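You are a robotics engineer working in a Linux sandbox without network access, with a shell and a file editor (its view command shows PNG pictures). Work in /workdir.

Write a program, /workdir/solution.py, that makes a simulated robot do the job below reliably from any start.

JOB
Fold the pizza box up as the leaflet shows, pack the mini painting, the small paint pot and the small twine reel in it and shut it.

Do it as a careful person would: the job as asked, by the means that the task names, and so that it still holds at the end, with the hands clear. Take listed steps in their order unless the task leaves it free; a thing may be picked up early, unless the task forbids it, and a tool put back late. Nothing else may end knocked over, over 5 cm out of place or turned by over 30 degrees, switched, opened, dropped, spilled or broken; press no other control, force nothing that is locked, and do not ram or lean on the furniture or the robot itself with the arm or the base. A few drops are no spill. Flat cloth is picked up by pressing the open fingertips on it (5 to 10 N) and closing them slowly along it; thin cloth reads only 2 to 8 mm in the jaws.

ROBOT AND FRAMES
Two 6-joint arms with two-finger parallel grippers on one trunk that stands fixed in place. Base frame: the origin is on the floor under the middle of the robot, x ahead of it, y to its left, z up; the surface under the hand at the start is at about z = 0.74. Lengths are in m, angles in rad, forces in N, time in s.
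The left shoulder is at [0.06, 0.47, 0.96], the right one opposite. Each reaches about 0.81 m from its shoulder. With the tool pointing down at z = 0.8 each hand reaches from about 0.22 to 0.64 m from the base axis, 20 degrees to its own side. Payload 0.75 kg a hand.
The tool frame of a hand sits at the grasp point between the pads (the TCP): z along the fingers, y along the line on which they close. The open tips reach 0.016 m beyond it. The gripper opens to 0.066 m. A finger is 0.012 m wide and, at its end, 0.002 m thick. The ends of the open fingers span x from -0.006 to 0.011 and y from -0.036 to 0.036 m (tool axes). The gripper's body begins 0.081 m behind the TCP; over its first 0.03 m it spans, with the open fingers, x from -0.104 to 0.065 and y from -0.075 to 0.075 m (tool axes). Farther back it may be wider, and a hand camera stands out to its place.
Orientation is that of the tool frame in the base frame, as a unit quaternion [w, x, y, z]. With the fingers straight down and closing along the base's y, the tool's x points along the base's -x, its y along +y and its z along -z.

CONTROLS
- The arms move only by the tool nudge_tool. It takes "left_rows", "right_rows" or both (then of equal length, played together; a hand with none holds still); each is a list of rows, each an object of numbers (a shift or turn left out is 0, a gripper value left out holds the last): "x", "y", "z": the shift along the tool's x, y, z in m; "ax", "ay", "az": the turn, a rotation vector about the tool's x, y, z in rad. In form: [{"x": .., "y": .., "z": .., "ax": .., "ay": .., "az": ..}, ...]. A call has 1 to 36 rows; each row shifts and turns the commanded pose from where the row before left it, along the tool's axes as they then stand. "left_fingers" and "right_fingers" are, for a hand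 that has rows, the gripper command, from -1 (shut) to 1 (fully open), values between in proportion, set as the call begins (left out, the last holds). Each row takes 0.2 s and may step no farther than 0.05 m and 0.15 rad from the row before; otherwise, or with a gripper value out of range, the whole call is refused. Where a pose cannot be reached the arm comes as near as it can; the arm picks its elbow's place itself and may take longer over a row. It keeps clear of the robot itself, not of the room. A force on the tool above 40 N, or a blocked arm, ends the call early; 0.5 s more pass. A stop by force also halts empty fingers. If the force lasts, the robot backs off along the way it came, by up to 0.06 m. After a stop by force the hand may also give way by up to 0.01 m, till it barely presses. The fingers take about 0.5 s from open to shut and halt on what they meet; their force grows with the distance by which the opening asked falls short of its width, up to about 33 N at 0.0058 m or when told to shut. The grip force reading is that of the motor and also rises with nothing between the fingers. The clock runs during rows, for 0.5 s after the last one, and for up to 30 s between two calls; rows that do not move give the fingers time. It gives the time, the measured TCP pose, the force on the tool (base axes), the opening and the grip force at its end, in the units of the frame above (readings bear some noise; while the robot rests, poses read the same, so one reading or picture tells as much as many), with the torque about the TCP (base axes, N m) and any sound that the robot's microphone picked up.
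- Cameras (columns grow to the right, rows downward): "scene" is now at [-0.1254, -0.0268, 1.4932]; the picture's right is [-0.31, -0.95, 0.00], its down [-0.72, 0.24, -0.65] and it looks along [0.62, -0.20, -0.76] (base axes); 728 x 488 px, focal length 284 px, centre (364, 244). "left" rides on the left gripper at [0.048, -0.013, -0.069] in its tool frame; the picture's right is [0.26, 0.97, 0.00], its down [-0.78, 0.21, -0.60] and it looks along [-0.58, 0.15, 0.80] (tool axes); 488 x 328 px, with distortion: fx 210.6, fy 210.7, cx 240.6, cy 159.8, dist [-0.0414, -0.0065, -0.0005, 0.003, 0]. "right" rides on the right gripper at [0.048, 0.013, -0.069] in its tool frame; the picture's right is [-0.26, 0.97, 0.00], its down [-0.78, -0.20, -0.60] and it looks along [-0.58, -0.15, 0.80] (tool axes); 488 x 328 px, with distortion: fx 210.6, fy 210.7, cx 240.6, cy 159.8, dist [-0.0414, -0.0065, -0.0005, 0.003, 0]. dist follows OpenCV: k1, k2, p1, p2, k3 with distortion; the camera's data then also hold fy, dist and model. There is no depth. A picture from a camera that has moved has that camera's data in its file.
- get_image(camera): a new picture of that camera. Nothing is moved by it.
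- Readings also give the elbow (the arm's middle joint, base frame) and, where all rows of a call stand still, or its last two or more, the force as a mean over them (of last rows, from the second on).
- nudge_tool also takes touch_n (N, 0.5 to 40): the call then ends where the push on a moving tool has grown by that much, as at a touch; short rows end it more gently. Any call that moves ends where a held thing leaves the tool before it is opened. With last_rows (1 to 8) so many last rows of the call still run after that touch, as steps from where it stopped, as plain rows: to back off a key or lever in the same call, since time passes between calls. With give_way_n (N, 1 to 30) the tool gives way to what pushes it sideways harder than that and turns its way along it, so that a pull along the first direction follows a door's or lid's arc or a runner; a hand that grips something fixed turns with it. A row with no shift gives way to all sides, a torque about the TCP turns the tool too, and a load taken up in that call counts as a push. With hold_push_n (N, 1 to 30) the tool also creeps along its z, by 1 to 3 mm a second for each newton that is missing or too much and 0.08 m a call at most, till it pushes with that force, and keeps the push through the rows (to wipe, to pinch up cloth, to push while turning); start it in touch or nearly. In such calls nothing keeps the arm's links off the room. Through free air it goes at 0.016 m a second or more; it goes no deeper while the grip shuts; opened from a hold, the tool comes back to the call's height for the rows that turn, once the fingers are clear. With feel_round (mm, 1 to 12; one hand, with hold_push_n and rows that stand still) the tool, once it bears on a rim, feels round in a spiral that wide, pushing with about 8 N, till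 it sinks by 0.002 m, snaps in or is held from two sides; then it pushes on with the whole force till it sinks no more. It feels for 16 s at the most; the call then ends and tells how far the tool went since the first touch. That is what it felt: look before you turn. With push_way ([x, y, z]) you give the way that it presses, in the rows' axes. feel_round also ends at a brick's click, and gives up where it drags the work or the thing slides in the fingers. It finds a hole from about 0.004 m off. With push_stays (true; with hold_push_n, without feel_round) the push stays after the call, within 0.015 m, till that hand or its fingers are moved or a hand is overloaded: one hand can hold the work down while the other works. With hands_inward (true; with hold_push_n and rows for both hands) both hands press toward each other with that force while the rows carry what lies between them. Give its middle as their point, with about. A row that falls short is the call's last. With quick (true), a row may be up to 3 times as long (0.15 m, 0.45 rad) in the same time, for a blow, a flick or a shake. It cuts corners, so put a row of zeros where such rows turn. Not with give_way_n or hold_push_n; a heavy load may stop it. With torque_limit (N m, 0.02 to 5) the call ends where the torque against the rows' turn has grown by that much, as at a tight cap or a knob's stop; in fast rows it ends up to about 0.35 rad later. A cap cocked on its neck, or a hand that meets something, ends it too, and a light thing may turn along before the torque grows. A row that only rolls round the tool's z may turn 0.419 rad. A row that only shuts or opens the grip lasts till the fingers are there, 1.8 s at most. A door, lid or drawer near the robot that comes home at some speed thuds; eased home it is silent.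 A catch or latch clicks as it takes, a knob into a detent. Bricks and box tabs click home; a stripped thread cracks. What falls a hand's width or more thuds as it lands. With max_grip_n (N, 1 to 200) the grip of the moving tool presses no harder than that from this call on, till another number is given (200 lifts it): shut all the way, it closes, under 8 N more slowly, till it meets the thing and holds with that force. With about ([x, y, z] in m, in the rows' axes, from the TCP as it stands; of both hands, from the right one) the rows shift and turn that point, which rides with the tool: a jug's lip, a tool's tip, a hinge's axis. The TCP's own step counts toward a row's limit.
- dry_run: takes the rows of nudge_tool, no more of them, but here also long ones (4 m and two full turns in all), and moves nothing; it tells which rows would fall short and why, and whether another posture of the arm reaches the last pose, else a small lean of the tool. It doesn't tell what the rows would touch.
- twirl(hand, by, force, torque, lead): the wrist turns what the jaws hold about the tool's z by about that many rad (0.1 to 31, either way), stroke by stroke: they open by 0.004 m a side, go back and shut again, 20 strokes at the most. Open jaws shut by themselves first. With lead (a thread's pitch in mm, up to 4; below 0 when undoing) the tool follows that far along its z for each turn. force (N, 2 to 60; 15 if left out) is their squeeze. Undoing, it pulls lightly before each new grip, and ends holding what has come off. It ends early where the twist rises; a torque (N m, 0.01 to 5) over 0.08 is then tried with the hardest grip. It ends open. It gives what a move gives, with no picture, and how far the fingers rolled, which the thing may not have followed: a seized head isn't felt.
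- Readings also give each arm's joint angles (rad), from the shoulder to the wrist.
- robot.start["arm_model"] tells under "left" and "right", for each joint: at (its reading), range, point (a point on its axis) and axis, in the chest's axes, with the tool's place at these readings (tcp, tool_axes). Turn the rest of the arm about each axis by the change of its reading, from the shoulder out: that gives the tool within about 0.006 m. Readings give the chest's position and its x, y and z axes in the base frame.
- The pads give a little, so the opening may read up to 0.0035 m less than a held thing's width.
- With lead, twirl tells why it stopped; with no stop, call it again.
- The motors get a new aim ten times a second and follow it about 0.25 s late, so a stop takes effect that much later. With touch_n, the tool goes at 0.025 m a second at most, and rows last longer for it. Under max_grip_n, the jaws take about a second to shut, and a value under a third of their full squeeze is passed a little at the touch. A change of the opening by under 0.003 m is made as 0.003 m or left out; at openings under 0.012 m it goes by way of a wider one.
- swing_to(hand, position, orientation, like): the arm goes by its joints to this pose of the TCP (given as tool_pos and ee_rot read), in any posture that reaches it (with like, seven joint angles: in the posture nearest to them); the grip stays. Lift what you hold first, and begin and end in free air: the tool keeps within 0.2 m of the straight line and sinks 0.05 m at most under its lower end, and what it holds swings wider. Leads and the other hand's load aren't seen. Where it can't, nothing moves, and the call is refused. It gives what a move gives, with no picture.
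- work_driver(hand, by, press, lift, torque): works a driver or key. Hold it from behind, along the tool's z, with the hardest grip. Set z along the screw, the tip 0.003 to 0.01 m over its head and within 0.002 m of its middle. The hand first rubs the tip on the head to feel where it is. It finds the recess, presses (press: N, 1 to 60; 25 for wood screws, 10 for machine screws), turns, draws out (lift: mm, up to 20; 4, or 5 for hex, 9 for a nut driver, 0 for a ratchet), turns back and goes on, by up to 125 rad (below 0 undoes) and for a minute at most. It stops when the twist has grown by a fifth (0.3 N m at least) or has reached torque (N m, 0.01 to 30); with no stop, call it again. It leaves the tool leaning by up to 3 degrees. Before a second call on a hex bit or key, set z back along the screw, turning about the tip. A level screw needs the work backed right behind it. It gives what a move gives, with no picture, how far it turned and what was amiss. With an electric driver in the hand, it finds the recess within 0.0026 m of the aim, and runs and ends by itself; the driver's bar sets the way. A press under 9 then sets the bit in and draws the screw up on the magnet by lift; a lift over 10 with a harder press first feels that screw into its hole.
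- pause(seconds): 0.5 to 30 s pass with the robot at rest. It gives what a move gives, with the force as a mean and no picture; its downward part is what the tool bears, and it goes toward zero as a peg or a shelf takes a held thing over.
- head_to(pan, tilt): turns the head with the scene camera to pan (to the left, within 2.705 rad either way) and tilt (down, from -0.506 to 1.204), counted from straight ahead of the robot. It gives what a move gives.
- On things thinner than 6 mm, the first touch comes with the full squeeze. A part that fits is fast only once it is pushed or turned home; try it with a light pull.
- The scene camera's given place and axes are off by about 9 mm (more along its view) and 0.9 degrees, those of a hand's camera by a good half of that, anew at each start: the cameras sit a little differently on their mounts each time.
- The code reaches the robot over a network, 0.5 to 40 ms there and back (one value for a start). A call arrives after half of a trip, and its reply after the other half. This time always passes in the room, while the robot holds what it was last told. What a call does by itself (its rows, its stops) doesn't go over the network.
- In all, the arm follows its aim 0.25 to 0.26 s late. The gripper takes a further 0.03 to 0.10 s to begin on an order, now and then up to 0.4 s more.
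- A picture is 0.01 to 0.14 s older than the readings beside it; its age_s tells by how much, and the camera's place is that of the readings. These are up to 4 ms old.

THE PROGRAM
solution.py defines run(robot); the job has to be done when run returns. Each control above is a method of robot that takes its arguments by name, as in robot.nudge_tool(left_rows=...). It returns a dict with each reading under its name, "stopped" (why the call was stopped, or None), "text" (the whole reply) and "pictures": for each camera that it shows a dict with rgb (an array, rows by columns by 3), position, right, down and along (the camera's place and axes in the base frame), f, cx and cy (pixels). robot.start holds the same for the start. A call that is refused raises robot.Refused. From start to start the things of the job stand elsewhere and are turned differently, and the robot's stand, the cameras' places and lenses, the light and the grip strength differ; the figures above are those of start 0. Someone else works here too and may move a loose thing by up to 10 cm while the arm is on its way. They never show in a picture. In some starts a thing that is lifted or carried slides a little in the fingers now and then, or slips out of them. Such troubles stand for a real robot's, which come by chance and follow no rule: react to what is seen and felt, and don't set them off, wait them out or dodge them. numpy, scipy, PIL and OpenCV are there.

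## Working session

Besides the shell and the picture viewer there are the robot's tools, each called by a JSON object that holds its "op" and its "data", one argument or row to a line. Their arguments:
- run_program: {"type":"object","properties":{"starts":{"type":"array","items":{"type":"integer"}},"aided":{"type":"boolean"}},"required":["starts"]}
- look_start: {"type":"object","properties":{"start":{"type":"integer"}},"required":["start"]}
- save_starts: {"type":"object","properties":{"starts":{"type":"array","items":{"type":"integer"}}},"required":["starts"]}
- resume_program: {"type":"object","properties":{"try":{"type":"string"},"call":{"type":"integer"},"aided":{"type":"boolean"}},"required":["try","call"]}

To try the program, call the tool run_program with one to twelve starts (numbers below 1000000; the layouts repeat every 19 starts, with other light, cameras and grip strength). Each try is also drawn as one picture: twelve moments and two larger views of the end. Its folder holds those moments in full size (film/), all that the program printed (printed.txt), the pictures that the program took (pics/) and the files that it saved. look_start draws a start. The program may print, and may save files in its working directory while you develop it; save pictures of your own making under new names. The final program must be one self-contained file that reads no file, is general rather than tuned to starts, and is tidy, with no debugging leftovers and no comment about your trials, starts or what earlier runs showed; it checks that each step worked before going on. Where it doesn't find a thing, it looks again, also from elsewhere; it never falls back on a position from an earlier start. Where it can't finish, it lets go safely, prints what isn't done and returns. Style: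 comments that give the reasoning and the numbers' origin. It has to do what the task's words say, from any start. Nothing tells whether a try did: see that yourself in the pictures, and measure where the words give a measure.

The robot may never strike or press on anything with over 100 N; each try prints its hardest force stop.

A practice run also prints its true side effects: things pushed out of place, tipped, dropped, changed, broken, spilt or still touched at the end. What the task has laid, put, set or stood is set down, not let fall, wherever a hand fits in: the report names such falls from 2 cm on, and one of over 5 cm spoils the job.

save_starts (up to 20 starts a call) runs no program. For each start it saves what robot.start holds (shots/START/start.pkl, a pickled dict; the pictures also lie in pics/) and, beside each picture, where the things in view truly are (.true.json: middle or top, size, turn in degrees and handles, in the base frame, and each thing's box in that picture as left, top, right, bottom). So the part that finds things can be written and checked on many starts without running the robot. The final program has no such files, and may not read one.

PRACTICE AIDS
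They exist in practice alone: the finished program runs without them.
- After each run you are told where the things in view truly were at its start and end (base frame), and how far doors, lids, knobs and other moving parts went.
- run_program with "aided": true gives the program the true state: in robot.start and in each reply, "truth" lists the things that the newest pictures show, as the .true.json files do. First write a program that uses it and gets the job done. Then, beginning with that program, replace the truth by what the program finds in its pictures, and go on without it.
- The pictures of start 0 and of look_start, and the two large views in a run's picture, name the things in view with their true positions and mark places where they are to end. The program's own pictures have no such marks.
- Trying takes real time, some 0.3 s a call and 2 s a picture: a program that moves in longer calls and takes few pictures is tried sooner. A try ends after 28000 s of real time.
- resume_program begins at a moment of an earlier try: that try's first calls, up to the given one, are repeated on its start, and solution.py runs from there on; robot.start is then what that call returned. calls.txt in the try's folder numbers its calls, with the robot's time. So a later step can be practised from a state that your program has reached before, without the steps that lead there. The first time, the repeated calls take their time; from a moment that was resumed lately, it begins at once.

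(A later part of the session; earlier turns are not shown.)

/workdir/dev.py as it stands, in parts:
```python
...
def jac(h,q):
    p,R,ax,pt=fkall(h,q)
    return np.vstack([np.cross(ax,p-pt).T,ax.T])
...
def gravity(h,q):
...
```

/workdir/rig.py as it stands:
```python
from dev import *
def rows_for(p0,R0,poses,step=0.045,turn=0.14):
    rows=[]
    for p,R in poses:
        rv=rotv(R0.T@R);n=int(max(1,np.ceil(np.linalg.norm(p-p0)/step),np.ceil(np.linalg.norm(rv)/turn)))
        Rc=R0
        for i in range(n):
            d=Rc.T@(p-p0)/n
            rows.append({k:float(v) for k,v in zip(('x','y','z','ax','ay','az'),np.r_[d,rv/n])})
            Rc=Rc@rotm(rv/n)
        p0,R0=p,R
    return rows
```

View /workdir/tmp/a.png

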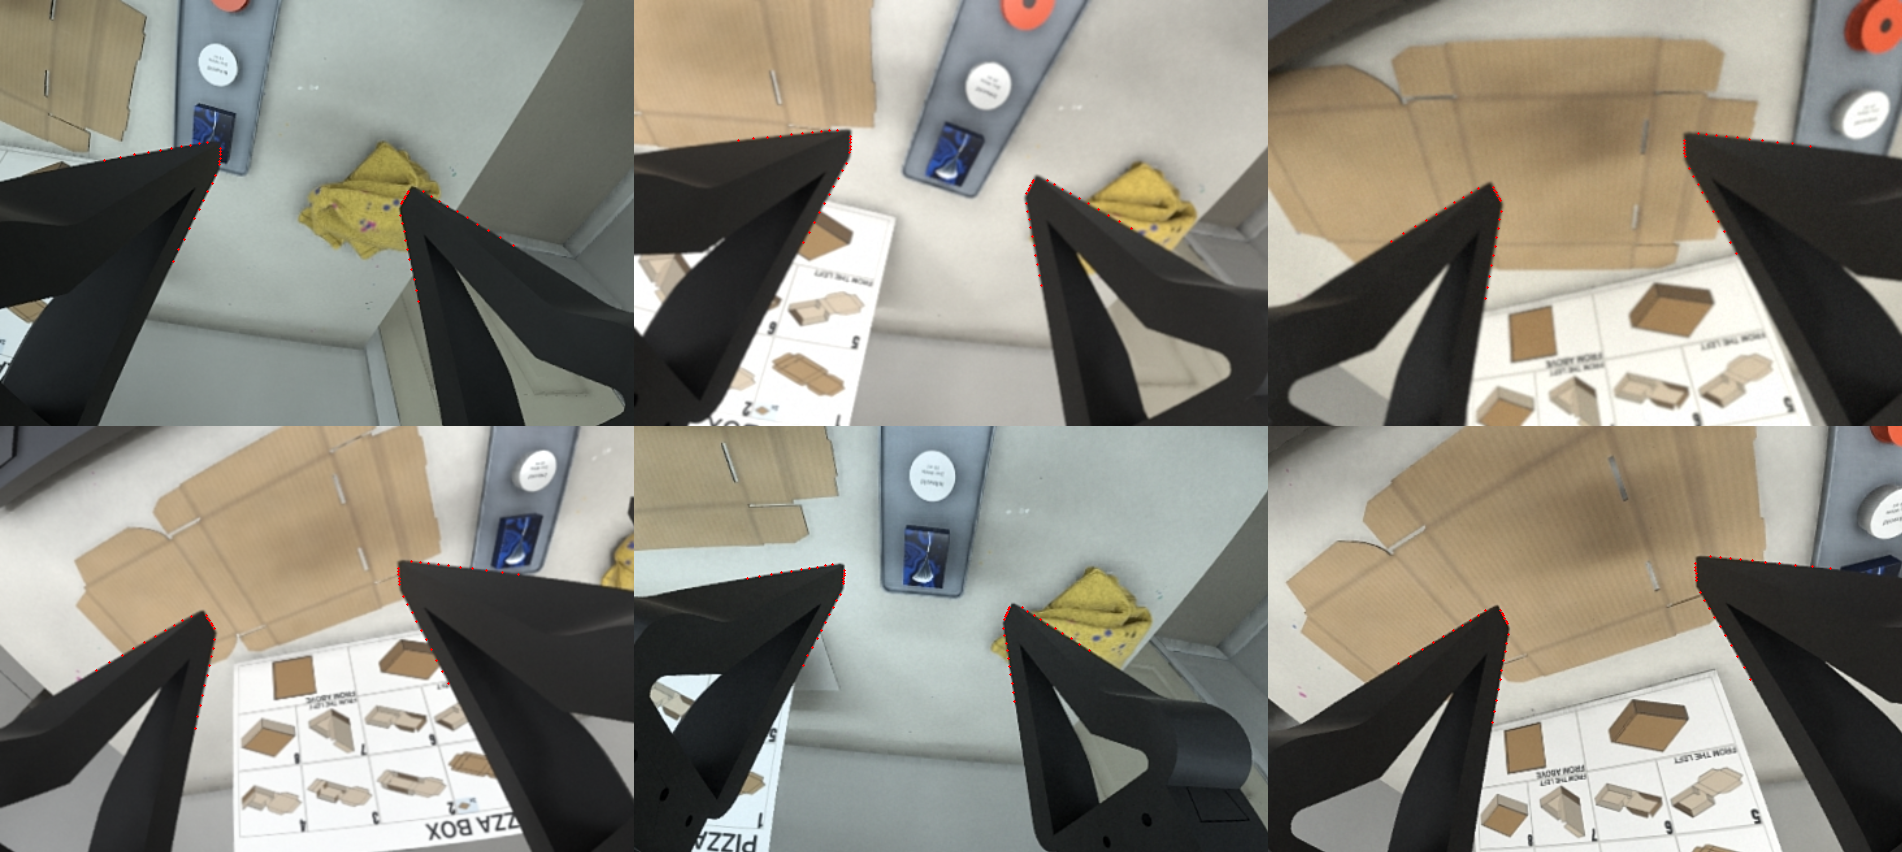

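```bash
cd /workdir; mkdir -p src; cat > src/a_base.py <<'EOF'
import itertools

import cv2
import numpy as np
from scipy.ndimage import map_coordinates
from scipy.optimize import least_squares
from scipy.spatial.transform import Rotation

MM = 0.001
TABLE = 0.74                    # height of the table top (given)
CARD = 0.003                    # thickness of the card
HANDS = ("left", "right")
UP = np.array([0.0, 0.0, 1.0])


class Stuck(Exception):
    """A step could not be done; the message says which."""


# ---------------------------------------------------------------- geometry

def unit(v):
    v = np.asarray(v, float)
    return v / (np.linalg.norm(v, axis=-1, keepdims=True) + 1e-12)


def rot(v):
    """Rotation matrix of a rotation vector."""
    return cv2.Rodrigues(np.array(v, float))[0]


def rotvec(R):
    return Rotation.from_matrix(R).as_rotvec()


def rot_z(a):
    c, s = np.cos(a), np.sin(a)
    return np.array([[c, -s, 0], [s, c, 0], [0, 0, 1.0]])


def rot_y(a):
    c, s = np.cos(a), np.sin(a)
    return np.array([[c, 0, s], [0, 1.0, 0], [-s, 0, c]])


def wrap(a):
    return (a + np.pi) % (2 * np.pi) - np.pi


def sind(a):
    return np.sin(np.radians(a))


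def cosd(a):
    return np.cos(np.radians(a))


def tool_axes(along, closing):
    """Orientation of a tool whose fingers point `along` and close on `closing`."""
    z = unit(along)
    y = unit(closing - z * np.dot(closing, z))
    return np.column_stack([np.cross(y, z), y, z])


DOWN = tool_axes(-UP, np.array([0.0, 1.0, 0.0]))


# ---------------------------------------------------------------- cameras

class Camera:
    """Pinhole camera with lens distortion; R's columns are right, down and along."""

    def __init__(self, R, t, lens):
        self.R, self.t, self.lens = R, t, lens

    @staticmethod
    def of(picture):
        axes = np.array([picture["right"], picture["down"], picture["along"]], float).T
        u, _, vt = np.linalg.svd(axes)
        lens = (picture["f"], picture.get("fy", picture["f"]), picture["cx"], picture["cy"],
                *picture.get("dist", np.zeros(5)))
        return Camera(u @ vt, np.array(picture["position"], float), lens)

    def moved(self, x):
        """The camera shifted by x[:3] and turned by the rotation vector x[3:]."""
        return Camera(rot(x[3:]) @ self.R, self.t + x[:3], self.lens)

    def carried(self, p, R):
        """The camera, given in a frame, as seen from outside that frame (p, R)."""
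        return Camera(R @ self.R, p + R @ self.t, self.lens)

    def depth(self, points):
        return (points - self.t) @ self.R[:, 2]

    def project(self, points):
        fx, fy, cx, cy, k1, k2, p1, p2, k3 = self.lens
        q = (np.asarray(points, float) - self.t) @ self.R
        z = np.maximum(q[..., 2], 1e-3)
        x, y = q[..., 0] / z, q[..., 1] / z
        r2 = np.minimum(x * x + y * y, 3.0)     # beyond this the lens polynomial folds back
        g = 1 + r2 * (k1 + r2 * (k2 + r2 * k3))
        return np.stack([fx * (x * g + 2 * p1 * x * y + p2 * (r2 + 2 * x * x)) + cx,
                         fy * (y * g + 2 * p2 * x * y + p1 * (r2 + 2 * y * y)) + cy], -1)

    def rays(self, pixels):
        fx, fy, cx, cy = self.lens[:4]
        K = np.array([[fx, 0, cx], [0, fy, cy], [0, 0, 1.0]])
        pixels = np.asarray(pixels, float).reshape(-1, 1, 2)
        xy = cv2.undistortPoints(pixels, K, np.array(self.lens[4:], float))[:, 0]
        return np.column_stack([xy, np.ones(len(xy))]) @ self.R.T

    def on_level(self, pixels, z):
        """Where the pixels' rays meet the level plane at height z."""
        d = self.rays(pixels)
        return self.t + d * ((z - self.t[2]) / np.minimum(d[:, 2], -1e-3))[:, None]


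def level_view(image, camera, xs, ys, z):
    """The picture resampled on the grid xs (rows) by ys (columns) at height z; NaN off the picture."""
    X, Y = np.meshgrid(xs, ys, indexing="ij")
    at = camera.project(np.stack([X, Y, np.full_like(X, z)], -1)).astype(np.float32)
    return cv2.remap(image.astype(np.float32), at[..., 0], at[..., 1], cv2.INTER_LINEAR,
                     borderMode=cv2.BORDER_CONSTANT, borderValue=(np.nan,) * 3)


def profiles(image, at, tangent, normal, steps):
    """Image values across edges: one row an edge point, averaged over 3 px along the edge."""
    xy = at[:, None] + normal[:, None] * steps[None, :, None]
    return sum(map_coordinates(image, [xy[..., 1] + k * tangent[:, 1:], xy[..., 0] + k * tangent[:, :1]],
                               order=1, mode="nearest") for k in (-1, 0, 1)) / 3


def peaks(score, steps):
    """Place (to a fraction of a step) and height of each row's highest true peak."""
    inner = score[:, 1:-1]
    is_peak = (inner >= score[:, :-2]) & (inner >= score[:, 2:]) & (score[:, :-2] > 0) & (score[:, 2:] > 0)
    heights = np.where(is_peak, inner, 0)
    i = heights.argmax(1) + 1
    rows = np.arange(len(i))
    a, b, c = score[rows, i - 1], score[rows, i], score[rows, i + 1]
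    fraction = np.clip(0.5 * (a - c) / np.minimum(a - 2 * b + c, -1e-9), -1, 1)
    return steps[i] + fraction * (steps[1] - steps[0]), heights[rows, i - 1]
EOF
cat > src/b_arm.py <<'EOF'


# ---------------------------------------------------------------- the arms

# Link lengths and joint ranges, read off robot.start["arm_model"] with all joints turned to 0.
UPPER_ARM = np.array([0.0595, 0.0, 0.3])
FOREARM = 0.3
WRIST_TO_TCP = 0.1997
JOINT_LOW = np.array([-3.054, -1.815, 0.035, -3.054, -1.832, -3.054])
JOINT_HIGH = np.array([3.054, 1.221, 3.106, 3.054, 2.199, 3.054])
OPEN = 0.066                    # widest opening (given)
TIP = np.array([0.0027, 0.0, 0.016])    # middle of the fingertips in the tool frame

# The three straight edges of a finger's outline in its hand's picture (tool frame, y counted
# from the finger's pad), triangulated from pictures at several openings: the outer edge, the tip
# and the inner edge.
FINGER_EDGES = np.array([[[14.88, 17.51, -20.0], [7.54, 2.41, 15.86]],
                         [[7.54, 0.10, 15.86], [-2.18, 0.10, 15.89]],
                         [[-2.18, 0.10, 15.89], [-14.98, 3.60, -20.0]]]) * MM


def finger_outline(width):
    """Points on both fingers' outlines, their edges' directions and the fingers' sides."""
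    points, directions, sides = [], [], []
    for side in (1, -1):
        mirror = np.array([1, side, 1])
        for (a, b), n in zip(FINGER_EDGES, (10, 6, 10)):
            for s in np.linspace(0.15, 0.85, n):
                points.append((a + (b - a) * s) * mirror + [0, side * width / 2, 0])
                directions.append(unit(b - a) * mirror)
                sides.append(side)
    return np.array(points), np.array(directions), np.array(sides)


class Arm:
    """Kinematics of one arm, with the errors of its readings once they have been measured.

    Joints are counted waist, shoulder, elbow, forearm roll, wrist pitch, tool roll, all
    right-handed (the left arm's readings count its rolls the other way round)."""

    def __init__(self, name, start):
        self.name = name
        self.sign = 1 if name == "right" else -1
        self.shoulder = np.array([0.06, -0.47 * self.sign, 0.96])
        self.offsets = np.zeros(6)      # true joint angles less their readings
        self.mount = np.zeros(6)        # the camera's true place on the hand less the given one
        self.read(start)
        p, R = self.forward(self.joints)
        seen = Camera.of(start["pictures"][name])
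        self.given_camera = Camera(R.T @ seen.R, R.T @ (seen.t - p), seen.lens)
        self.aim = self.joints.copy()   # the joint angles last commanded

    def read(self, reply):
        j = reply[self.name + "_joint angles"]
        s = self.sign
        self.joints = np.array([s * j[0], j[1], j[3], s * j[4], j[5], s * j[6]])
        # The position is read five times finer than the joints' rounding gives it: use that.
        missing = np.array(reply[self.name + "_tool_pos"]) - self.forward(self.joints)[0]
        self.joints[:3] += np.linalg.lstsq(self.jacobian(self.joints)[:, :3], missing, rcond=0.05)[0]
        self.width = reply[self.name + "_width"]

    def frames(self, q):
        waist = rot_z(q[0])
        upper = waist @ rot_y(q[1])
        fore = upper @ rot_y(q[2])
        elbow = self.shoulder + upper @ UPPER_ARM
        wrist = elbow + fore[:, 2] * FOREARM
        rolled = fore @ rot_z(q[3])
        hand = rolled @ rot_y(q[4]) @ rot_z(q[5])
        axes = np.array([UP, waist[:, 1], waist[:, 1], fore[:, 2], rolled[:, 1], hand[:, 2]])
        pivots = np.array([self.shoulder, self.shoulder, elbow, wrist, wrist, wrist])
        return wrist + hand[:, 2] * WRIST_TO_TCP, hand, axes, pivots

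    def forward(self, q):
        return self.frames(q)[:2]

    def jacobian(self, q):
        p, _, axes, pivots = self.frames(q)
        return np.cross(axes, p - pivots).T

    def inverse(self, p, R):
        """True joint angles (elbow up, wrist bent down) for a tool pose, or None out of reach."""
        w = p - R[:, 2] * WRIST_TO_TCP - self.shoulder
        a, b = np.linalg.norm(UPPER_ARM), FOREARM
        cosine = (w @ w - a * a - b * b) / (2 * a * b)
        if abs(cosine) >= 1:
            return None
        bend = np.arccos(cosine)
        crank = np.arctan2(UPPER_ARM[0], UPPER_ARM[2])
        waist = np.arctan2(w[1], w[0])
        shoulder = (np.arctan2(np.hypot(w[0], w[1]), w[2])
                    - np.arctan2(b * np.sin(bend), a + b * np.cos(bend)) - crank)
        elbow = bend + crank
        M = (rot_z(waist) @ rot_y(shoulder + elbow)).T @ R
        return np.array([waist, shoulder, elbow, np.arctan2(M[1, 2], M[0, 2]),
                         np.arccos(np.clip(M[2, 2], -1, 1)), np.arctan2(M[2, 1], -M[2, 0])])

    def ease(self, q):
        """How far (rad) a posture is from the joints' stops, a straight elbow and a straight wrist."""
        if q is None:
            return -1.0
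        q = q - self.offsets
        return min((q - JOINT_LOW).min(), (JOINT_HIGH - q).min(), q[2] - 0.45, q[4] - 0.2)

    def pose(self):
        """Where the tool truly is."""
        return self.forward(self.joints + self.offsets)

    def camera(self, joints):
        return self.given_camera.moved(self.mount).carried(*self.forward(joints + self.offsets))
EOF
cat > src/c_blank.py <<'EOF'


# ---------------------------------------------------------------- the box

# The blank's panels in mm, measured on hand-camera pictures of the flat blank. The box's frame
# lies in the middle of its bottom: v (its y) points to the front wall, u (its x) to the side
# that is far from the robot. Each entry: parent, two points of the crease (walking from the
# first to the second, the panel lies to the left), outline.
def _panels():
    def whole(half):
        return half + [(-u, v) for u, v in reversed(half)]

    panels = {
        "bottom": (None, None, whole([(91.7, 96.4), (91.7, -96.4)])),
        "front": ("bottom", ((-90, 96.4), (90, 96.4)), whole([(92.7, 144.6), (92.7, 96.4)])),
        "top": ("front", ((-90, 144.6), (90, 144.6)), whole([(88.7, 150.6), (88.9, 144.6)])),
        "inner": ("top", ((-90, 150.6), (90, 150.6)),
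                  whole([(34.5, 198.3), (34.5, 201.2), (67.5, 201.2), (67.5, 198.3), (86.2, 198.3),
                         (88.7, 150.6)])),
        "back": ("bottom", ((90, -96.4), (-90, -96.4)), whole([(92.0, -96.4), (92.0, -144.4)])),
        "lid": ("back", ((90, -144.4), (-90, -144.4)), whole([(87.0, -144.4), (87.0, -327.4)])),
        "flap": ("lid", ((90, -327.4), (-90, -327.4)), whole([(82.5, -327.4), (70.6, -367.6)])),
    }
    far = {
        "side": ("bottom", ((91.7, 90), (91.7, -90)),
                 [(91.7, 92.9), (139.6, 92.9), (139.6, -92.9), (91.7, -92.9)]),
        "front ear": ("side", ((90, 92.9), (140, 92.9)),
                      [(94.8, 92.9), (94.8, 153.7), (128, 153.7), (137.8, 134.5), (137.8, 92.9)]),
        "back ear": ("side", ((140, -92.9), (90, -92.9)),
                     [(137.7, -92.9), (137.7, -128.6), (127.8, -148.2), (94.8, -148.2), (94.8, -92.9)]),
        "wing": ("lid", ((87, -150), (87, -320)),
                 [(87, -150.4), (98.4, -154.5), (111, -166.5), (120, -180), (127, -194.4), (127, -305.3),
                  (87, -321.4)]),
    }
    for name, (parent, crease, outline) in far.items():
        for end, s in (("far ", 1), ("near ", -1)):
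            panels[end + name] = (end + parent if parent in far else parent,
                                  [(s * u, v) for u, v in crease][::s],
                                  [(s * u, v) for u, v in outline][::s])
    return panels


PANELS = _panels()


def flat_features():
    """Sample points on the flat blank's upper face: along its outline and along its creases.

    Returns points, directions in which the card lies to the right, and which are creases."""
    outlines = [np.array(outline, np.float32) for _, _, outline in PANELS.values()]
    points, directions, creases = [], [], []

    def covered(q):
        return any(cv2.pointPolygonTest(o, (float(q[0]), float(q[1])), False) >= 0 for o in outlines)

    def walk(a, b):
        length = np.linalg.norm(b - a)
        return [a + (b - a) * s / length for s in np.arange(3, length - 2, 4)], unit(b - a)

    for outline in outlines:
        for a, b in zip(outline, np.roll(outline, -1, 0)):
            spots, d = walk(a, b)
            out = np.array([-d[1], d[0]])
            for q in spots:
                if not any(covered(q + out * k) for k in (1, 3, 5, 7)):
                    points.append(q), directions.append(d), creases.append(False)
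    for name, (_, crease, _) in PANELS.items():
        if name not in ("bottom", "top", "inner"):      # the roll's two creases blur into one
            spots, d = walk(*np.array(crease, float))
            out = np.array([-d[1], d[0]])
            for q in spots:
                at_slot = name == "front" and 28 < abs(q[0]) < 73
                if not at_slot and all(covered(q + 4 * e) for e in (d, -d, out, -out)):
                    points.append(q), directions.append(d), creases.append(True)
    lift = lambda a: np.column_stack([a, np.zeros(len(a))])
    return lift(np.array(points) * MM), lift(np.array(directions)), np.array(creases)


FLAT_POINTS, FLAT_DIRECTIONS, FLAT_CREASES = flat_features()


def flat_in_room(place, points):
    """Points of the flat blank's upper face in the base frame; place is (x, y, turn)."""
    return points @ rot_z(place[2]).T + [place[0], place[1], TABLE + CARD]


class Shot:
    """A picture, with its colours scaled so that the bare table reads (1, 1, 1)."""

    def __init__(self, name, picture, joints=None, width=None):
        self.name, self.joints, self.width = name, joints, width
        self.given = Camera.of(picture)
        raw = np.asarray(picture["rgb"], np.float32)
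        self.rgb = raw / self.table_colour(raw)
        smooth = cv2.GaussianBlur(self.rgb, (0, 0), 0.65)
        self.light = smooth.mean(-1)
        self.brown = smooth[..., 0] - smooth[..., 2]    # card about 0.3, table 0, fingers 0

    def table_colour(self, raw):
        # Of the bright pixels that look onto the work area, the table's are the least brown
        # ones but for the bluish tray, which is darker.
        rows, cols = np.mgrid[2:raw.shape[0]:6, 2:raw.shape[1]:6].reshape(2, -1)
        spots = self.given.on_level(np.column_stack([cols, rows]), TABLE)
        seen = raw[rows, cols]
        near = (spots[:, 0] > 0.15) & (spots[:, 0] < 0.75) & (np.abs(spots[:, 1] + 0.1) < 0.6)
        seen = seen[near] if near.sum() > 100 else seen
        seen = seen[seen.mean(1) > 0.7 * np.percentile(seen.mean(1), 90)]
        tint = np.log((seen[:, 0] + 1) / (seen[:, 2] + 1))
        return np.median(seen[tint < np.percentile(tint, 10) + 0.12], 0) + 1


def find_blank(shot, camera):
    """Rough place of the flat blank, by matching its shape on a top view. Also how well it fits."""
    cell = 0.004
    xs, ys = np.arange(-0.2, 1.0, cell), np.arange(-0.95, 0.65, cell)
    view = level_view(shot.rgb, camera, xs, ys, TABLE + CARD)
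    with np.errstate(invalid="ignore", divide="ignore"):
        green, blue = view[..., 1] / view[..., 0], view[..., 2] / view[..., 0]
        lit = view.mean(-1) > 0.45
        card = lit & (blue > 0.5) & (blue < 0.84) & (green > 0.72) & (green < 0.93)
        votes = card.astype(np.float32) - (lit & (blue > 0.9))      # dark or unseen cells abstain
    half = 105
    best = (-np.inf, None)
    for turn in np.radians(np.arange(-60, 61, 2)):
        shape = np.zeros((2 * half + 1,) * 2, np.uint8)
        for _, _, outline in PANELS.values():
            corners = np.array(outline) * MM @ rot_z(turn)[:2, :2].T / cell + half
            cv2.fillPoly(shape, [np.round(corners[:, ::-1] * 16).astype(np.int32)], 1, shift=4)
        ring = cv2.dilate(shape, np.ones((7, 7), np.uint8)) - shape
        score = cv2.matchTemplate(votes, shape.astype(np.float32) - ring, cv2.TM_CCORR) / shape.sum()
        i, j = np.unravel_index(score.argmax(), score.shape)
        if score[i, j] > best[0]:
            best = (score[i, j], np.array([xs[i + half], ys[j + half], turn]))
    return best[1], best[0]


def edge_frames(camera, points, directions):
    """Pixels of edge points, with each edge's direction and normal in the picture."""
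    at = camera.project(points)
    tangent = unit(camera.project(points + directions * MM) - at)
    return at, tangent, np.column_stack([tangent[:, 1], -tangent[:, 0]])


def in_picture(shot, at, margin=3):
    rows, cols = shot.light.shape
    return ((at > margin) & (at < np.array([cols, rows]) - 1 - margin)).all(-1)


def match_flat(shot, camera, place, reach):
    """Finds the flat blank's outline and creases within `reach` px of where they are expected.

    Returns the model points found, the pixels where they lie and the edges' normals there."""
    points = flat_in_room(place, FLAT_POINTS)
    at, tangent, normal = edge_frames(camera, points, FLAT_DIRECTIONS @ rot_z(place[2]).T)
    use = in_picture(shot, at) & (camera.depth(points) > 0.02)
    if reach > 8 or shot.name == "scene":       # creases are faint: trust them only when close
        use &= ~FLAT_CREASES
    at, tangent, normal, crease = at[use], tangent[use], normal[use], FLAT_CREASES[use]
    steps = np.arange(-reach - 4, reach + 4.1, 0.5)
    brown = profiles(shot.brown, at, tangent, normal, steps)
    light = profiles(shot.light, at, tangent, normal, steps)
    flanks = np.minimum(light[:, :-16], light[:, 16:])
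    outline = brown[:, 6:-10] - brown[:, 10:-6]
    valley = 3 * (flanks - light[:, 8:-8]) * (np.minimum(brown[:, :-16], brown[:, 16:]) > 0.13)
    shift, height = peaks(np.where(crease[:, None], valley, outline) * (flanks > 0.4), steps[8:-8])
    found = height > 0.07
    return FLAT_POINTS[use][found], (at + normal * shift[:, None])[found], normal[found]


def match_fingers(shot, camera, reach):
    """Finds the hand's own fingers (dark on light); camera is given in the tool frame."""
    points, directions, sides = finger_outline(shot.width)
    at, tangent, normal = edge_frames(camera, points, directions)
    normal = -normal * sides[:, None]
    steps = np.arange(-reach - 2, reach + 2.1, 0.5)
    light = profiles(shot.light, at, tangent, normal, steps)
    shift, height = peaks((light[:, 6:-2] - light[:, 2:-6]) * (light[:, :-8] < 0.45), steps[4:-4])
    found = height > 0.12
    return points[found], (at + normal * shift[:, None])[found], normal[found]


def misfit(camera, points, pixels, normals):
    return ((camera.project(points) - pixels) * normals).sum(1)


def robust_fit(residuals, start, scale, steps=12):
    """Gauss-Newton steps with Cauchy weights. residuals(x) gives (measurements, priors)."""
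    x = np.array(start, float)
    for _ in range(steps):
        r, prior = residuals(x)
        weights = np.r_[1 / np.sqrt(1 + (r / scale) ** 2), np.ones(len(prior))]
        now = np.r_[r, prior]
        J = np.column_stack([np.concatenate(residuals(x + d)) - now for d in np.eye(len(x)) * 1e-5]) / 1e-5
        step = np.linalg.lstsq(J * weights[:, None], -now * weights, rcond=None)[0]
        x += step
        if np.abs(step).max() < 2e-5:
            break
    return x


def fit_camera_to_blank(shot, camera, place, reaches):
    """The camera's pose as the flat blank shows it, and the number of edge points that agree."""
    for reach in reaches:
        points, pixels, normals = match_flat(shot, camera, place, reach)
        points = flat_in_room(place, points)
        spread = np.r_[[0.02] * 3, [0.1] * 3] / max(1, reach / 4)
        camera = camera.moved(robust_fit(
            lambda x: (misfit(camera.moved(x), points, pixels, normals), x / spread),
            np.zeros(6), max(0.4, reach / 6), 6))
    return camera, int((np.abs(misfit(camera, points, pixels, normals)) < 0.7).sum())


def fit_mount(arm, shots):
    """Where the hand's camera sits, as the fingers in its pictures show it."""
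    best = (-1, None)
    for dx, dy in ((0, 0), (5, 0), (-5, 0), (0, 5), (0, -5)):
        x = np.array([dx, dy, 0, 0, 0, 0]) * MM
        for reach in (20, 10, 5, 2):
            found = [match_fingers(s, arm.given_camera.moved(x), reach) for s in shots]
            found = [np.concatenate(part) for part in zip(*found)]
            x = robust_fit(lambda x: (misfit(arm.given_camera.moved(x), *found), x / MOUNT_SPREAD),
                           x, max(0.4, reach / 6), 6)
        agree = int((np.abs(misfit(arm.given_camera.moved(x), *found)) < 0.7).sum())
        if agree > best[0]:
            best = (agree, x)
    return best[1]


# Expected errors (given: about 9 mm and 0.9 degrees for the scene camera, half of that for a
# hand's, 2 to 6 degrees for the hand), per pixel of misfit.
SCENE_SPREAD = np.r_[[0.009] * 3, [0.016] * 3]
MOUNT_SPREAD = SCENE_SPREAD * 0.6
JOINT_SPREAD = np.array([0.03, 0.015, 0.015, 0.06, 0.06, 0.06])


def calibrate(arms, scene_shot, scene_error, place, hand_shots):
    """Fits the blank's place, the scene camera and both arms' errors to all pictures at once.

    hand_shots holds (shot, camera as the blank shows it). Sets the arms' errors and returns
    the scene camera's error and the blank's place."""
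    used = [arm for arm in arms.values() if any(s.name == arm.name for s, _ in hand_shots)]
    views = [(s, match_flat(s, camera, at, 2)) for s, (camera, at) in hand_shots]
    fingers = {arm.name: [np.concatenate(part) for part in zip(*[
        match_fingers(s, arm.given_camera.moved(arm.mount), 2)
        for s, _ in hand_shots if s.name == arm.name])] for arm in used}
    from_above = match_flat(scene_shot, scene_shot.given.moved(scene_error), place, 2)

    def residuals(x):
        place, scene = x[:3], x[3:9]
        r = [misfit(scene_shot.given.moved(scene), flat_in_room(place, from_above[0]), *from_above[1:])]
        prior = [scene / SCENE_SPREAD]
        for arm, own in zip(used, x[9:].reshape(-1, 12)):
            arm.offsets, arm.mount = own[:6], own[6:]
            r.append(2 * misfit(arm.given_camera.moved(arm.mount), *fingers[arm.name]))
            prior += [arm.offsets / JOINT_SPREAD, arm.mount / MOUNT_SPREAD]
        # Each picture's points share the play of the joints, so they count as far fewer.
        r += [0.4 * misfit(arms[s.name].camera(s.joints), flat_in_room(place, points[::2]),
                           pixels[::2], normals[::2]) for s, (points, pixels, normals) in views]
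        return np.concatenate(r), np.concatenate(prior)

    x = np.concatenate([place, scene_error] + [np.r_[arm.offsets, arm.mount] for arm in used])
    for scale in (5, 0.6):
        x = robust_fit(residuals, x, scale, 5)
    error = np.median(np.abs(residuals(x)[0]))
    return x[3:9], x[:3], error
EOF
cat > mk.py <<'EOF'
import glob
open('core.py','w').write(''.join(open(f).read() for f in sorted(glob.glob('src/*.py'))))
EOF
cat > tr.py <<'EOF'
import numpy as np, json
from scipy.optimize import least_squares
PIV={'pizza box':(0,0),'pizza box front wall':(0,120.5),'pizza box inner wall':(0,174.7),'pizza box wall top':(0,147.6),'pizza box lid':(0,-236),'pizza box lid flap':(0,-347.5),'pizza box left side':(115.7,0),'pizza box right side':(-115.7,0),'pizza box back wall':(0,-120.5)}
def flat_truth(T):
    A=np.array([PIV[k] for k in PIV if k in T])/1000;B=np.array([T[k]['centre'][:2] for k in PIV if k in T])
    f=lambda x:(A@np.array([[np.cos(x[2]),np.sin(x[2])],[-np.sin(x[2]),np.cos(x[2])]])+x[:2]-B).ravel()
    return least_squares(f,[0.3,0,0]).x
def start_truth(i):
    T={}
    for c in ['left','right','scene']:
        for t in json.load(open(f'/workdir/shots/{i}/pics/000_{c}.true.json'))['things']: T[t['name']]=t
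    return T
EOF
cat > t7.py <<'EOF'
from core import *
from tr import *
import pickle,time
np.set_printoptions(precision=1,suppress=True,linewidth=200)
print(len(FLAT_POINTS),FLAT_CREASES.sum())
for i in range(19):
    st=pickle.load(open(f'shots/{i}/start.pkl','rb'));t=time.time()
    s=Shot('scene',st['pictures']['scene']); pl,sc=find_blank(s,s.given)
    cam,n=fit_camera_to_blank(s,s.given,pl,(6,3,2))
    tp=flat_truth(start_truth(i))
    ms=[]
    for h in HANDS:
        a=Arm(h,st); sh=Shot(h,st['pictures'][h],a.joints,a.width); ms.append(fit_mount(a,[sh])*[1e3,1e3,1e3,57,57,57])
    print(i,(pl-tp)*[1e3,1e3,57.3],round(float(sc),2),n,(cam.t-s.given.t)*1e3,*ms,round(time.time()-t,1))
EOF
python3 mk.py; python3 t7.py
```

```text
762 363
0 [15.6 15.3  0.7] 1.1 383 [20.4 -2.3  4.1] [-1.2  2.9 -1.   0.   0.1  0.1] [-2.2  3.4  3.5 -0.4  0.2  0.1] 0.3
1 [-12.5  -3.9   1.3] 0.81 250 [-10.1 -11.6  15.4] [ 4.4 -0.8 -5.6 -0.2 -0.1  0.2] [-2.3  1.5 -6.  -0.1 -0.1 -0. ] 0.2
2 [ 9.9 -1.5 -1.5] 0.84 247 [-1.2 13.4 15. ] [-1.4  0.8 -2.  -0.  -0.2  0.3] [-1.6 -2.3 -6.6 -0.3 -0.1  0.6] 0.2
3 [-6.  -1.4 -1. ] 1.1 390 [-1.6  1.1  2.8] [ 6.3 -0.6 -1.3 -0.4 -0.1  0.3] [-0.8  0.2 -2.6 -0.2  0.4  0.3] 0.2
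4 [7.  3.1 0.4] 1.04 281 [13.3 -1.5 -3.8] [ 7.1  4.4 -9.7 -0.5  0.   0.3] [-1.7 -5.1  2.5  0.1  0.2  0.1] 0.2
5 [-13.2 -11.7   0.8] 0.8 229 [-14.6 -16.7  10.8] [ 4.7  4.2 -5.4  0.1  0.1 -0.4] [  8.4  -2.8 -10.1   0.2  -0.1  -0. ] 0.3
6 [15.4 -0.2  1.1] 1.04 308 [15.  -3.   7.5] [ 2.2 -1.7  0.4 -0.1  0.1  0.2] [  2.9   2.9 -10.   -0.2  -0.1   0.1] 0.2
7 [ 8.9 15.5 -0.8] 0.95 251 [19.9 19.   6.5] [-4.4  7.7  9.9 -0.3 -0.2  0.2] [-5.3 -3.9  0.8 -0.1  0.2 -0. ] 0.2
8 [-5.1 -0.3  0.5] 0.81 208 [-1.4 -4.5 -6. ] [-5.9 -5.4  6.  -0.2 -0.1  0.8] [-8.9  0.5  1.6 -0.1 -0.4  0.4] 0.2
9 [10.9 22.5 -2.2] 0.74 219 [13.3 34.5 -1.9] [-3.6 -0.7  2.6 -0.4 -0.   0.2] [-5.9 -1.7 -0.7  0.3 -0.1 -0.3] 0.2
10 [-21.5  -0.4  -0.9] 1.0 394 [-14.2  15.5  21.3] [-8.4  3.8  4.9 -0.   0.2  0.1] [ 4.7 -1.7  2.6 -0.1  0.2  0. ] 0.2
11 [13.   2.5 -0.5] 1.12 353 [12.2  7.6 -1.3] [ 5.   0.1 -0.6 -0.1  0.3  0.1] [ 1.6 -2.8  3.1  0.1  0.2 -0.2] 0.2
12 [-16.    2.8   0.8] 0.9 237 [-9.6 -4.  14.6] [ 1.8 -1.7  4.  -0.2  0.   0.3] [-0.9 -2.5  1.9 -0.1  0.1  0.4] 0.2
13 [18.8 -3.3  1.9] 1.08 393 [ 19.8 -28.2  -0.2] [-0.7 -1.1 -2.2 -0.1  0.   0.2] [ 2.7  0.5 -3.4 -0.  -0.2  0. ] 0.2
14 [-7.3 12.9 -1.1] 0.94 264 [ 3.2 23.7 -1.2] [ 5.6 -2.  -2.6  0.1  0.  -0.1] [ 7.1  3.  -8.7  0.1  0.1 -0.2] 0.2
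15 [-2.6 19.1 -0.9] 0.89 251 [ 0.4 30.7  8.3] [-1.7  5.4  2.4 -0.3  0.  -0.1] [ 8.7  5.8 -3.3 -0.3  0.1  0.2] 0.2
16 [ 8.8 -2.5 -0.7] 1.02 322 [-1.   3.8 15.5] [ 3.3  0.9  1.1 -0.1  0.2 -0. ] [-5.2 -1.2  0.7  0.  -0.2  0.2] 0.2
17 [-3.  -9.9  0.7] 0.82 221 [ 0.7 -9.6  2.6] [-5.6  2.9  2.6 -0.5  0.   0.6] [ 7.8 -0.8 -8.   0.1  0.2 -0. ] 0.2
18 [16.2 -4.1  0.4] 1.06 393 [ 19.9  -6.5 -18.9] [-9.9  3.5  7.5  0.  -0.2  0.2] [-3.2 -1.1  9.3  0.4 -0.2 -0.2] 0.2
```

```bash
cd /workdir; cat > solution.py <<'EOF'
import numpy as np, pickle, os, sys, time
sys.path.insert(0,'/workdir')
from core import *
from rig import rows_for
def run(robot):
    st=robot.start
    arms={h:Arm(h,st) for h in HANDS}
    log=[]
    rng=np.random.default_rng(0)
    for h in HANDS:
        a=arms[h]
        p=np.array([0.35,-0.25*a.sign,0.95])
        r=robot.swing_to(hand=h,position=p.tolist(),orientation=[0,0,1,0]); a.read(r)
        a.aim=a.inverse(p,DOWN); print(h,a.joints-a.aim,r['time'],r['text'][-200:])
        n=0
        while n<90:
            if n%6==0:
                R=rot(np.r_[rng.uniform(-0.5,0.5,2),0])@rot_z(rng.uniform(-1,1))@DOWN
                p=np.array([rng.uniform(0.3,0.42),-a.sign*rng.uniform(0.0,0.45),rng.uniform(0.83,0.9)])
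            else:
                p,R=a.forward(a.aim); s=rng.choice([0.003,0.01,0.03])
                p=p+rng.normal(size=3)*s; R=rot(rng.normal(size=3)*s*3)@R
            q=a.inverse(p,R)
            if a.ease(q)<0.1 or p[2]<0.81 or not 0.28<p[0]<0.44 or -a.sign*p[1]<-0.02: continue
            n+=1
            k=int(max(2,np.abs(q-a.aim).max()/0.05))
            rows=rows_for(*a.forward(a.aim),[a.forward(a.aim+(q-a.aim)*(i+1)/k) for i in range(k)])
            j0=a.joints.copy();a0=a.aim.copy()
            for i in range(0,len(rows),36): r=robot.nudge_tool(**{h+'_rows':rows[i:i+36]})
            a.read(r);a.aim=q
            log.append((h,a0,q,j0,a.joints.copy(),r[h+'_contact_force'],r[h+'_ft_torque'],r['stopped'],n))
        robot.swing_to(hand=h,position=[0.3,-0.5*a.sign,1.0],orientation=[0,0,1,0])
    pickle.dump(log,open('log.pkl','wb'))
EOF
cat > t8.py <<'EOF'
from dev import *
import sys
from PIL import Image, ImageDraw
out=[]
for run in sys.argv[1:]:
  log=pickle.load(open(f'runs/{run}/log.pkl','rb'))
  for h in ('left','right'):
    L=[l for l in log if l[0]==h]
    e=np.array([l[2]-l[4] for l in L]);mv=np.array([l[4]-l[3] for l in L]);tau=np.array([gravity(h,l[4]) for l in L])
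    tm=np.array([jac(h,l[4]).T@np.r_[l[5],l[6]] for l in L])
    row=[]
    for i in range(6):
        k=np.abs(mv[:,i])>0.004
        A=np.c_[np.ones(k.sum()),np.sign(mv[k,i]),tau[k,i],np.sign(mv[k,i])*np.abs(tau[k,i])]
        if i in (0,3,4,5): A=A[:,:2]
        x=np.linalg.lstsq(A,e[k,i],rcond=None)[0]
        print(h,i,x*1000,'res',round((e[k,i]-A@x).std()*1000,2),'tau',tau[:,i].min().round(2),tau[:,i].max().round(2),'Kp',np.polyfit(e[:,i],tm[:,i],1).round(2),np.corrcoef(e[:,i],tm[:,i])[0,1].round(2))
        im=np.full((300,320,3),255,np.uint8);cv2.line(im,(160,0),(160,300),(200,200,200));cv2.line(im,(0,150),(320,150),(200,200,200))
        for a,b,t in zip(mv[:,i],e[:,i],tau[:,i]): cv2.circle(im,(int(160+np.arcsinh(a/0.005)*28),int(150-b*5000)),2,(255-int(min(255,abs(t)*30)),0,int(min(255,abs(t)*30))),-1)
        row.append(im)
    out.append(np.hstack(row))
cv2.imwrite('tmp/a.png',np.vstack(out))
EOF
```

```text
(no output)
```

{"op": "run_program", "data": {
  "starts": [12],
  "aided": true
}}

```text
start 12: the program ran to its end; ended at 308 s after 187 calls; force stops 0; side effects: none; picture: runs/007_start12/film.png
truly, at the start (base frame, m): pizza box middle [0.368, -0.109, 0.741], turned 165.0 degrees; mini painting middle [0.455, 0.193, 0.752], turned -92.0 degrees; pizza box inside top [0.367, -0.11, 0.743], turned 165.0 degrees; small paint pot middle [0.365, 0.197, 0.754], turned -92.0 degrees; small twine reel middle [0.288, 0.199, 0.754], turned -92.0 degrees; pizza box right side middle [0.256, -0.079, 0.741], turned to 0.0 degrees (shut 90.0, open 0.0); pizza box right front ear middle [0.287, 0.039, 0.741], turned to -0.0 degrees (shut 90.0, open 0.0); pizza box front wall middle [0.399, 0.008, 0.741], turned to -0.0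 degrees (shut 90.0, open 0.0); pizza box right back ear middle [0.226, -0.196, 0.741], turned to 0.0 degrees (shut 90.0, open 0.0); pizza box wall top middle [0.406, 0.034, 0.741], turned to -0.0 degrees (shut 90.0, open 0.0); pizza box inner wall middle [0.412, 0.06, 0.741], turned to 0.0 degrees (shut 90.0, open 0.0); pizza box back wall middle [0.337, -0.226, 0.741], turned to -0.0 degrees (shut 90.0, open 0.0); pizza box left side middle [0.48, -0.138, 0.741], turned to 0.0 degrees (shut 90.0, open 0.0); pizza box left front ear middle [0.511, -0.02, 0.741], turned to -0.0 degrees (shut 90.0, open 0.0); pizza box left back ear middle [0.449, -0.255, 0.741], turned to 0.0 degrees (shut 90.0, open 0.0); kit tray middle [0.375, 0.196, 0.745], turned -92.0 degrees
truly, at the end (base frame, m): pizza box middle [0.368, -0.109, 0.741], turned 165.0 degrees; mini painting middle [0.455, 0.193, 0.752], turned -92.0 degrees; pizza box inside top [0.367, -0.11, 0.743], turned 165.0 degrees; small paint pot middle [0.365, 0.197, 0.754], turned -92.0 degrees; small twine reel middle [0.288, 0.199, 0.754], turned -92.0 degrees; pizza box lid flap middle [0.279, -0.445, 0.741], turned to 0.0 degrees (shut 90.0, open 0.0); pizza box lid middle [0.308, -0.337, 0.741], turned to 0.0 degrees (shut 90.0, open 0.0); pizza box left lid wing middle [0.409, -0.367, 0.741], turned to 0.0 degrees (shut 90.0, open 0.0); yellow t-shirt middle [0.515, 0.455, 0.762], its own corners (two of the hem, then the upper outer ends) [[0.566, 0.478, 0.743], [0.511, 0.449, 0.742], [0.483, 0.517, 0.741], [0.559, 0.34, 0.741]], the middle of its top edge [0.47, 0.42, 0.742], 22% lying open; pizza box right lid wing middle [0.204, -0.313, 0.741], turned to 0.0 degrees (shut 90.0, open 0.0); pizza box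 back wall middle [0.337, -0.226, 0.741], turned to -0.0 degrees (shut 90.0, open 0.0); pizza box left back ear middle [0.449, -0.255, 0.741], turned to 0.0 degrees (shut 90.0, open 0.0); pizza box right back ear middle [0.226, -0.196, 0.741], turned to 0.0 degrees (shut 90.0, open 0.0); kit tray middle [0.375, 0.196, 0.745], turned -92.0 degrees
truly, parts that move: pizza box right side turns from 90 (shut) to 0 (open) degrees: 0 at the start, 0 to 0 on the way, 0 at the end; pizza box right front ear turns from 90 (shut) to 0 (open) degrees: -0 at the start, -0 to -0 on the way, -0 at the end; pizza box front wall turns from 90 (shut) to 0 (open) degrees: -0 at the start, -0 to -0 on the way, -0 at the end; pizza box right back ear turns from 90 (shut) to 0 (open) degrees: 0 at the start, 0 to 0 on the way, 0 at the end; pizza box wall top turns from 90 (shut) to 0 (open) degrees: -0 at the start, -0 to -0 on the way, -0 at the end; pizza box inner wall turns from 90 (shut) to 0 (open) degrees: 0 at the start, 0 to 0 on the way, 0 at the end; pizza box back wall turns from 90 (shut) to 0 (open) degrees: -0 at the start, -0 to -0 on the way, -0 at the end; pizza box left side turns from 90 (shut) to 0 (open) degrees: 0 at the start, 0 to 0 on the way, 0 at the end
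left [-0.0014  0.0248 -0.0018 -0.002   0.0077  0.001 ] 1.2 346, 0.002, 1.381, 1.073]
right_elbow: [0.1451, -0.3121, 1.2071]
chest position: [-0.0002, -0.0002, 0.96]
chest axes: [[1.0, 0.0, 0.0], [0.0, 1.0, 0.0], [0.0, 0.0, 1.0]]
head pan, tilt: [0.176, 0.969]
right [ 0.0018  0.0288 -0.0053 -0.002   0.0087  0.004 ] 151.4 .843, -0.002, 1.223, 0.653]
right_elbow: [0.133, -0.415, 1.2519]
chest position: [-0.0002, -0.0002, 0.96]
chest axes: [[1.0, 0.0, 0.0], [0.0, 1.0, 0.0], [0.0, 0.0, 1.0]]
head pan, tilt: [0.176, 0.969]
```

```bash
cd /workdir; python3 t8.py 007_start12
```

```text
left 0 [0.0367 2.264 ] res 2.55 tau 0.0 0.0 Kp [-17.01  -0.05] -0.16
left 1 [ 0.4408  3.5053 -3.0287  1.4626] res 2.99 tau 2.75 8.0 Kp [-29.92  -0.31] -0.48
left 2 [-0.2932  8.3311 -1.9831 -0.5337] res 3.58 tau 2.17 3.2 Kp [-175.87   -1.1 ] -0.79
left 3 [0.5423 3.9464] res 4.13 tau -0.29 0.29 Kp [-3.53  0.  ] -0.12
left 4 [-0.3693  3.3308] res 3.52 tau -0.42 0.29 Kp [64.96 -0.21] 0.3
left 5 [-0.5454  3.4458] res 4.96 tau -0.0 0.0 Kp [ 1.48 -0.  ] 0.26
right 0 [-1.5341  2.5863] res 2.74 tau 0.0 0.0 Kp [-18.95  -0.01] -0.19
right 1 [-1.4409  7.4716 -2.6193  0.9823] res 2.6 tau 2.89 8.14 Kp [-9.39  0.18] -0.14
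right 2 [-8.2794  3.2825  1.2286  1.9518] res 5.15 tau 2.05 3.22 Kp [-178.     -0.92] -0.78
right 3 [-0.5078  3.0672] res 4.09 tau -0.22 0.16 Kp [-2.37  0.  ] -0.09
right 4 [-1.6216  4.4269] res 4.59 tau -0.34 0.31 Kp [49.89 -0.07] 0.24
right 5 [0.2113 2.5293] res 5.56 tau -0.0 0.0 Kp [ 1.73 -0.  ] 0.25
```

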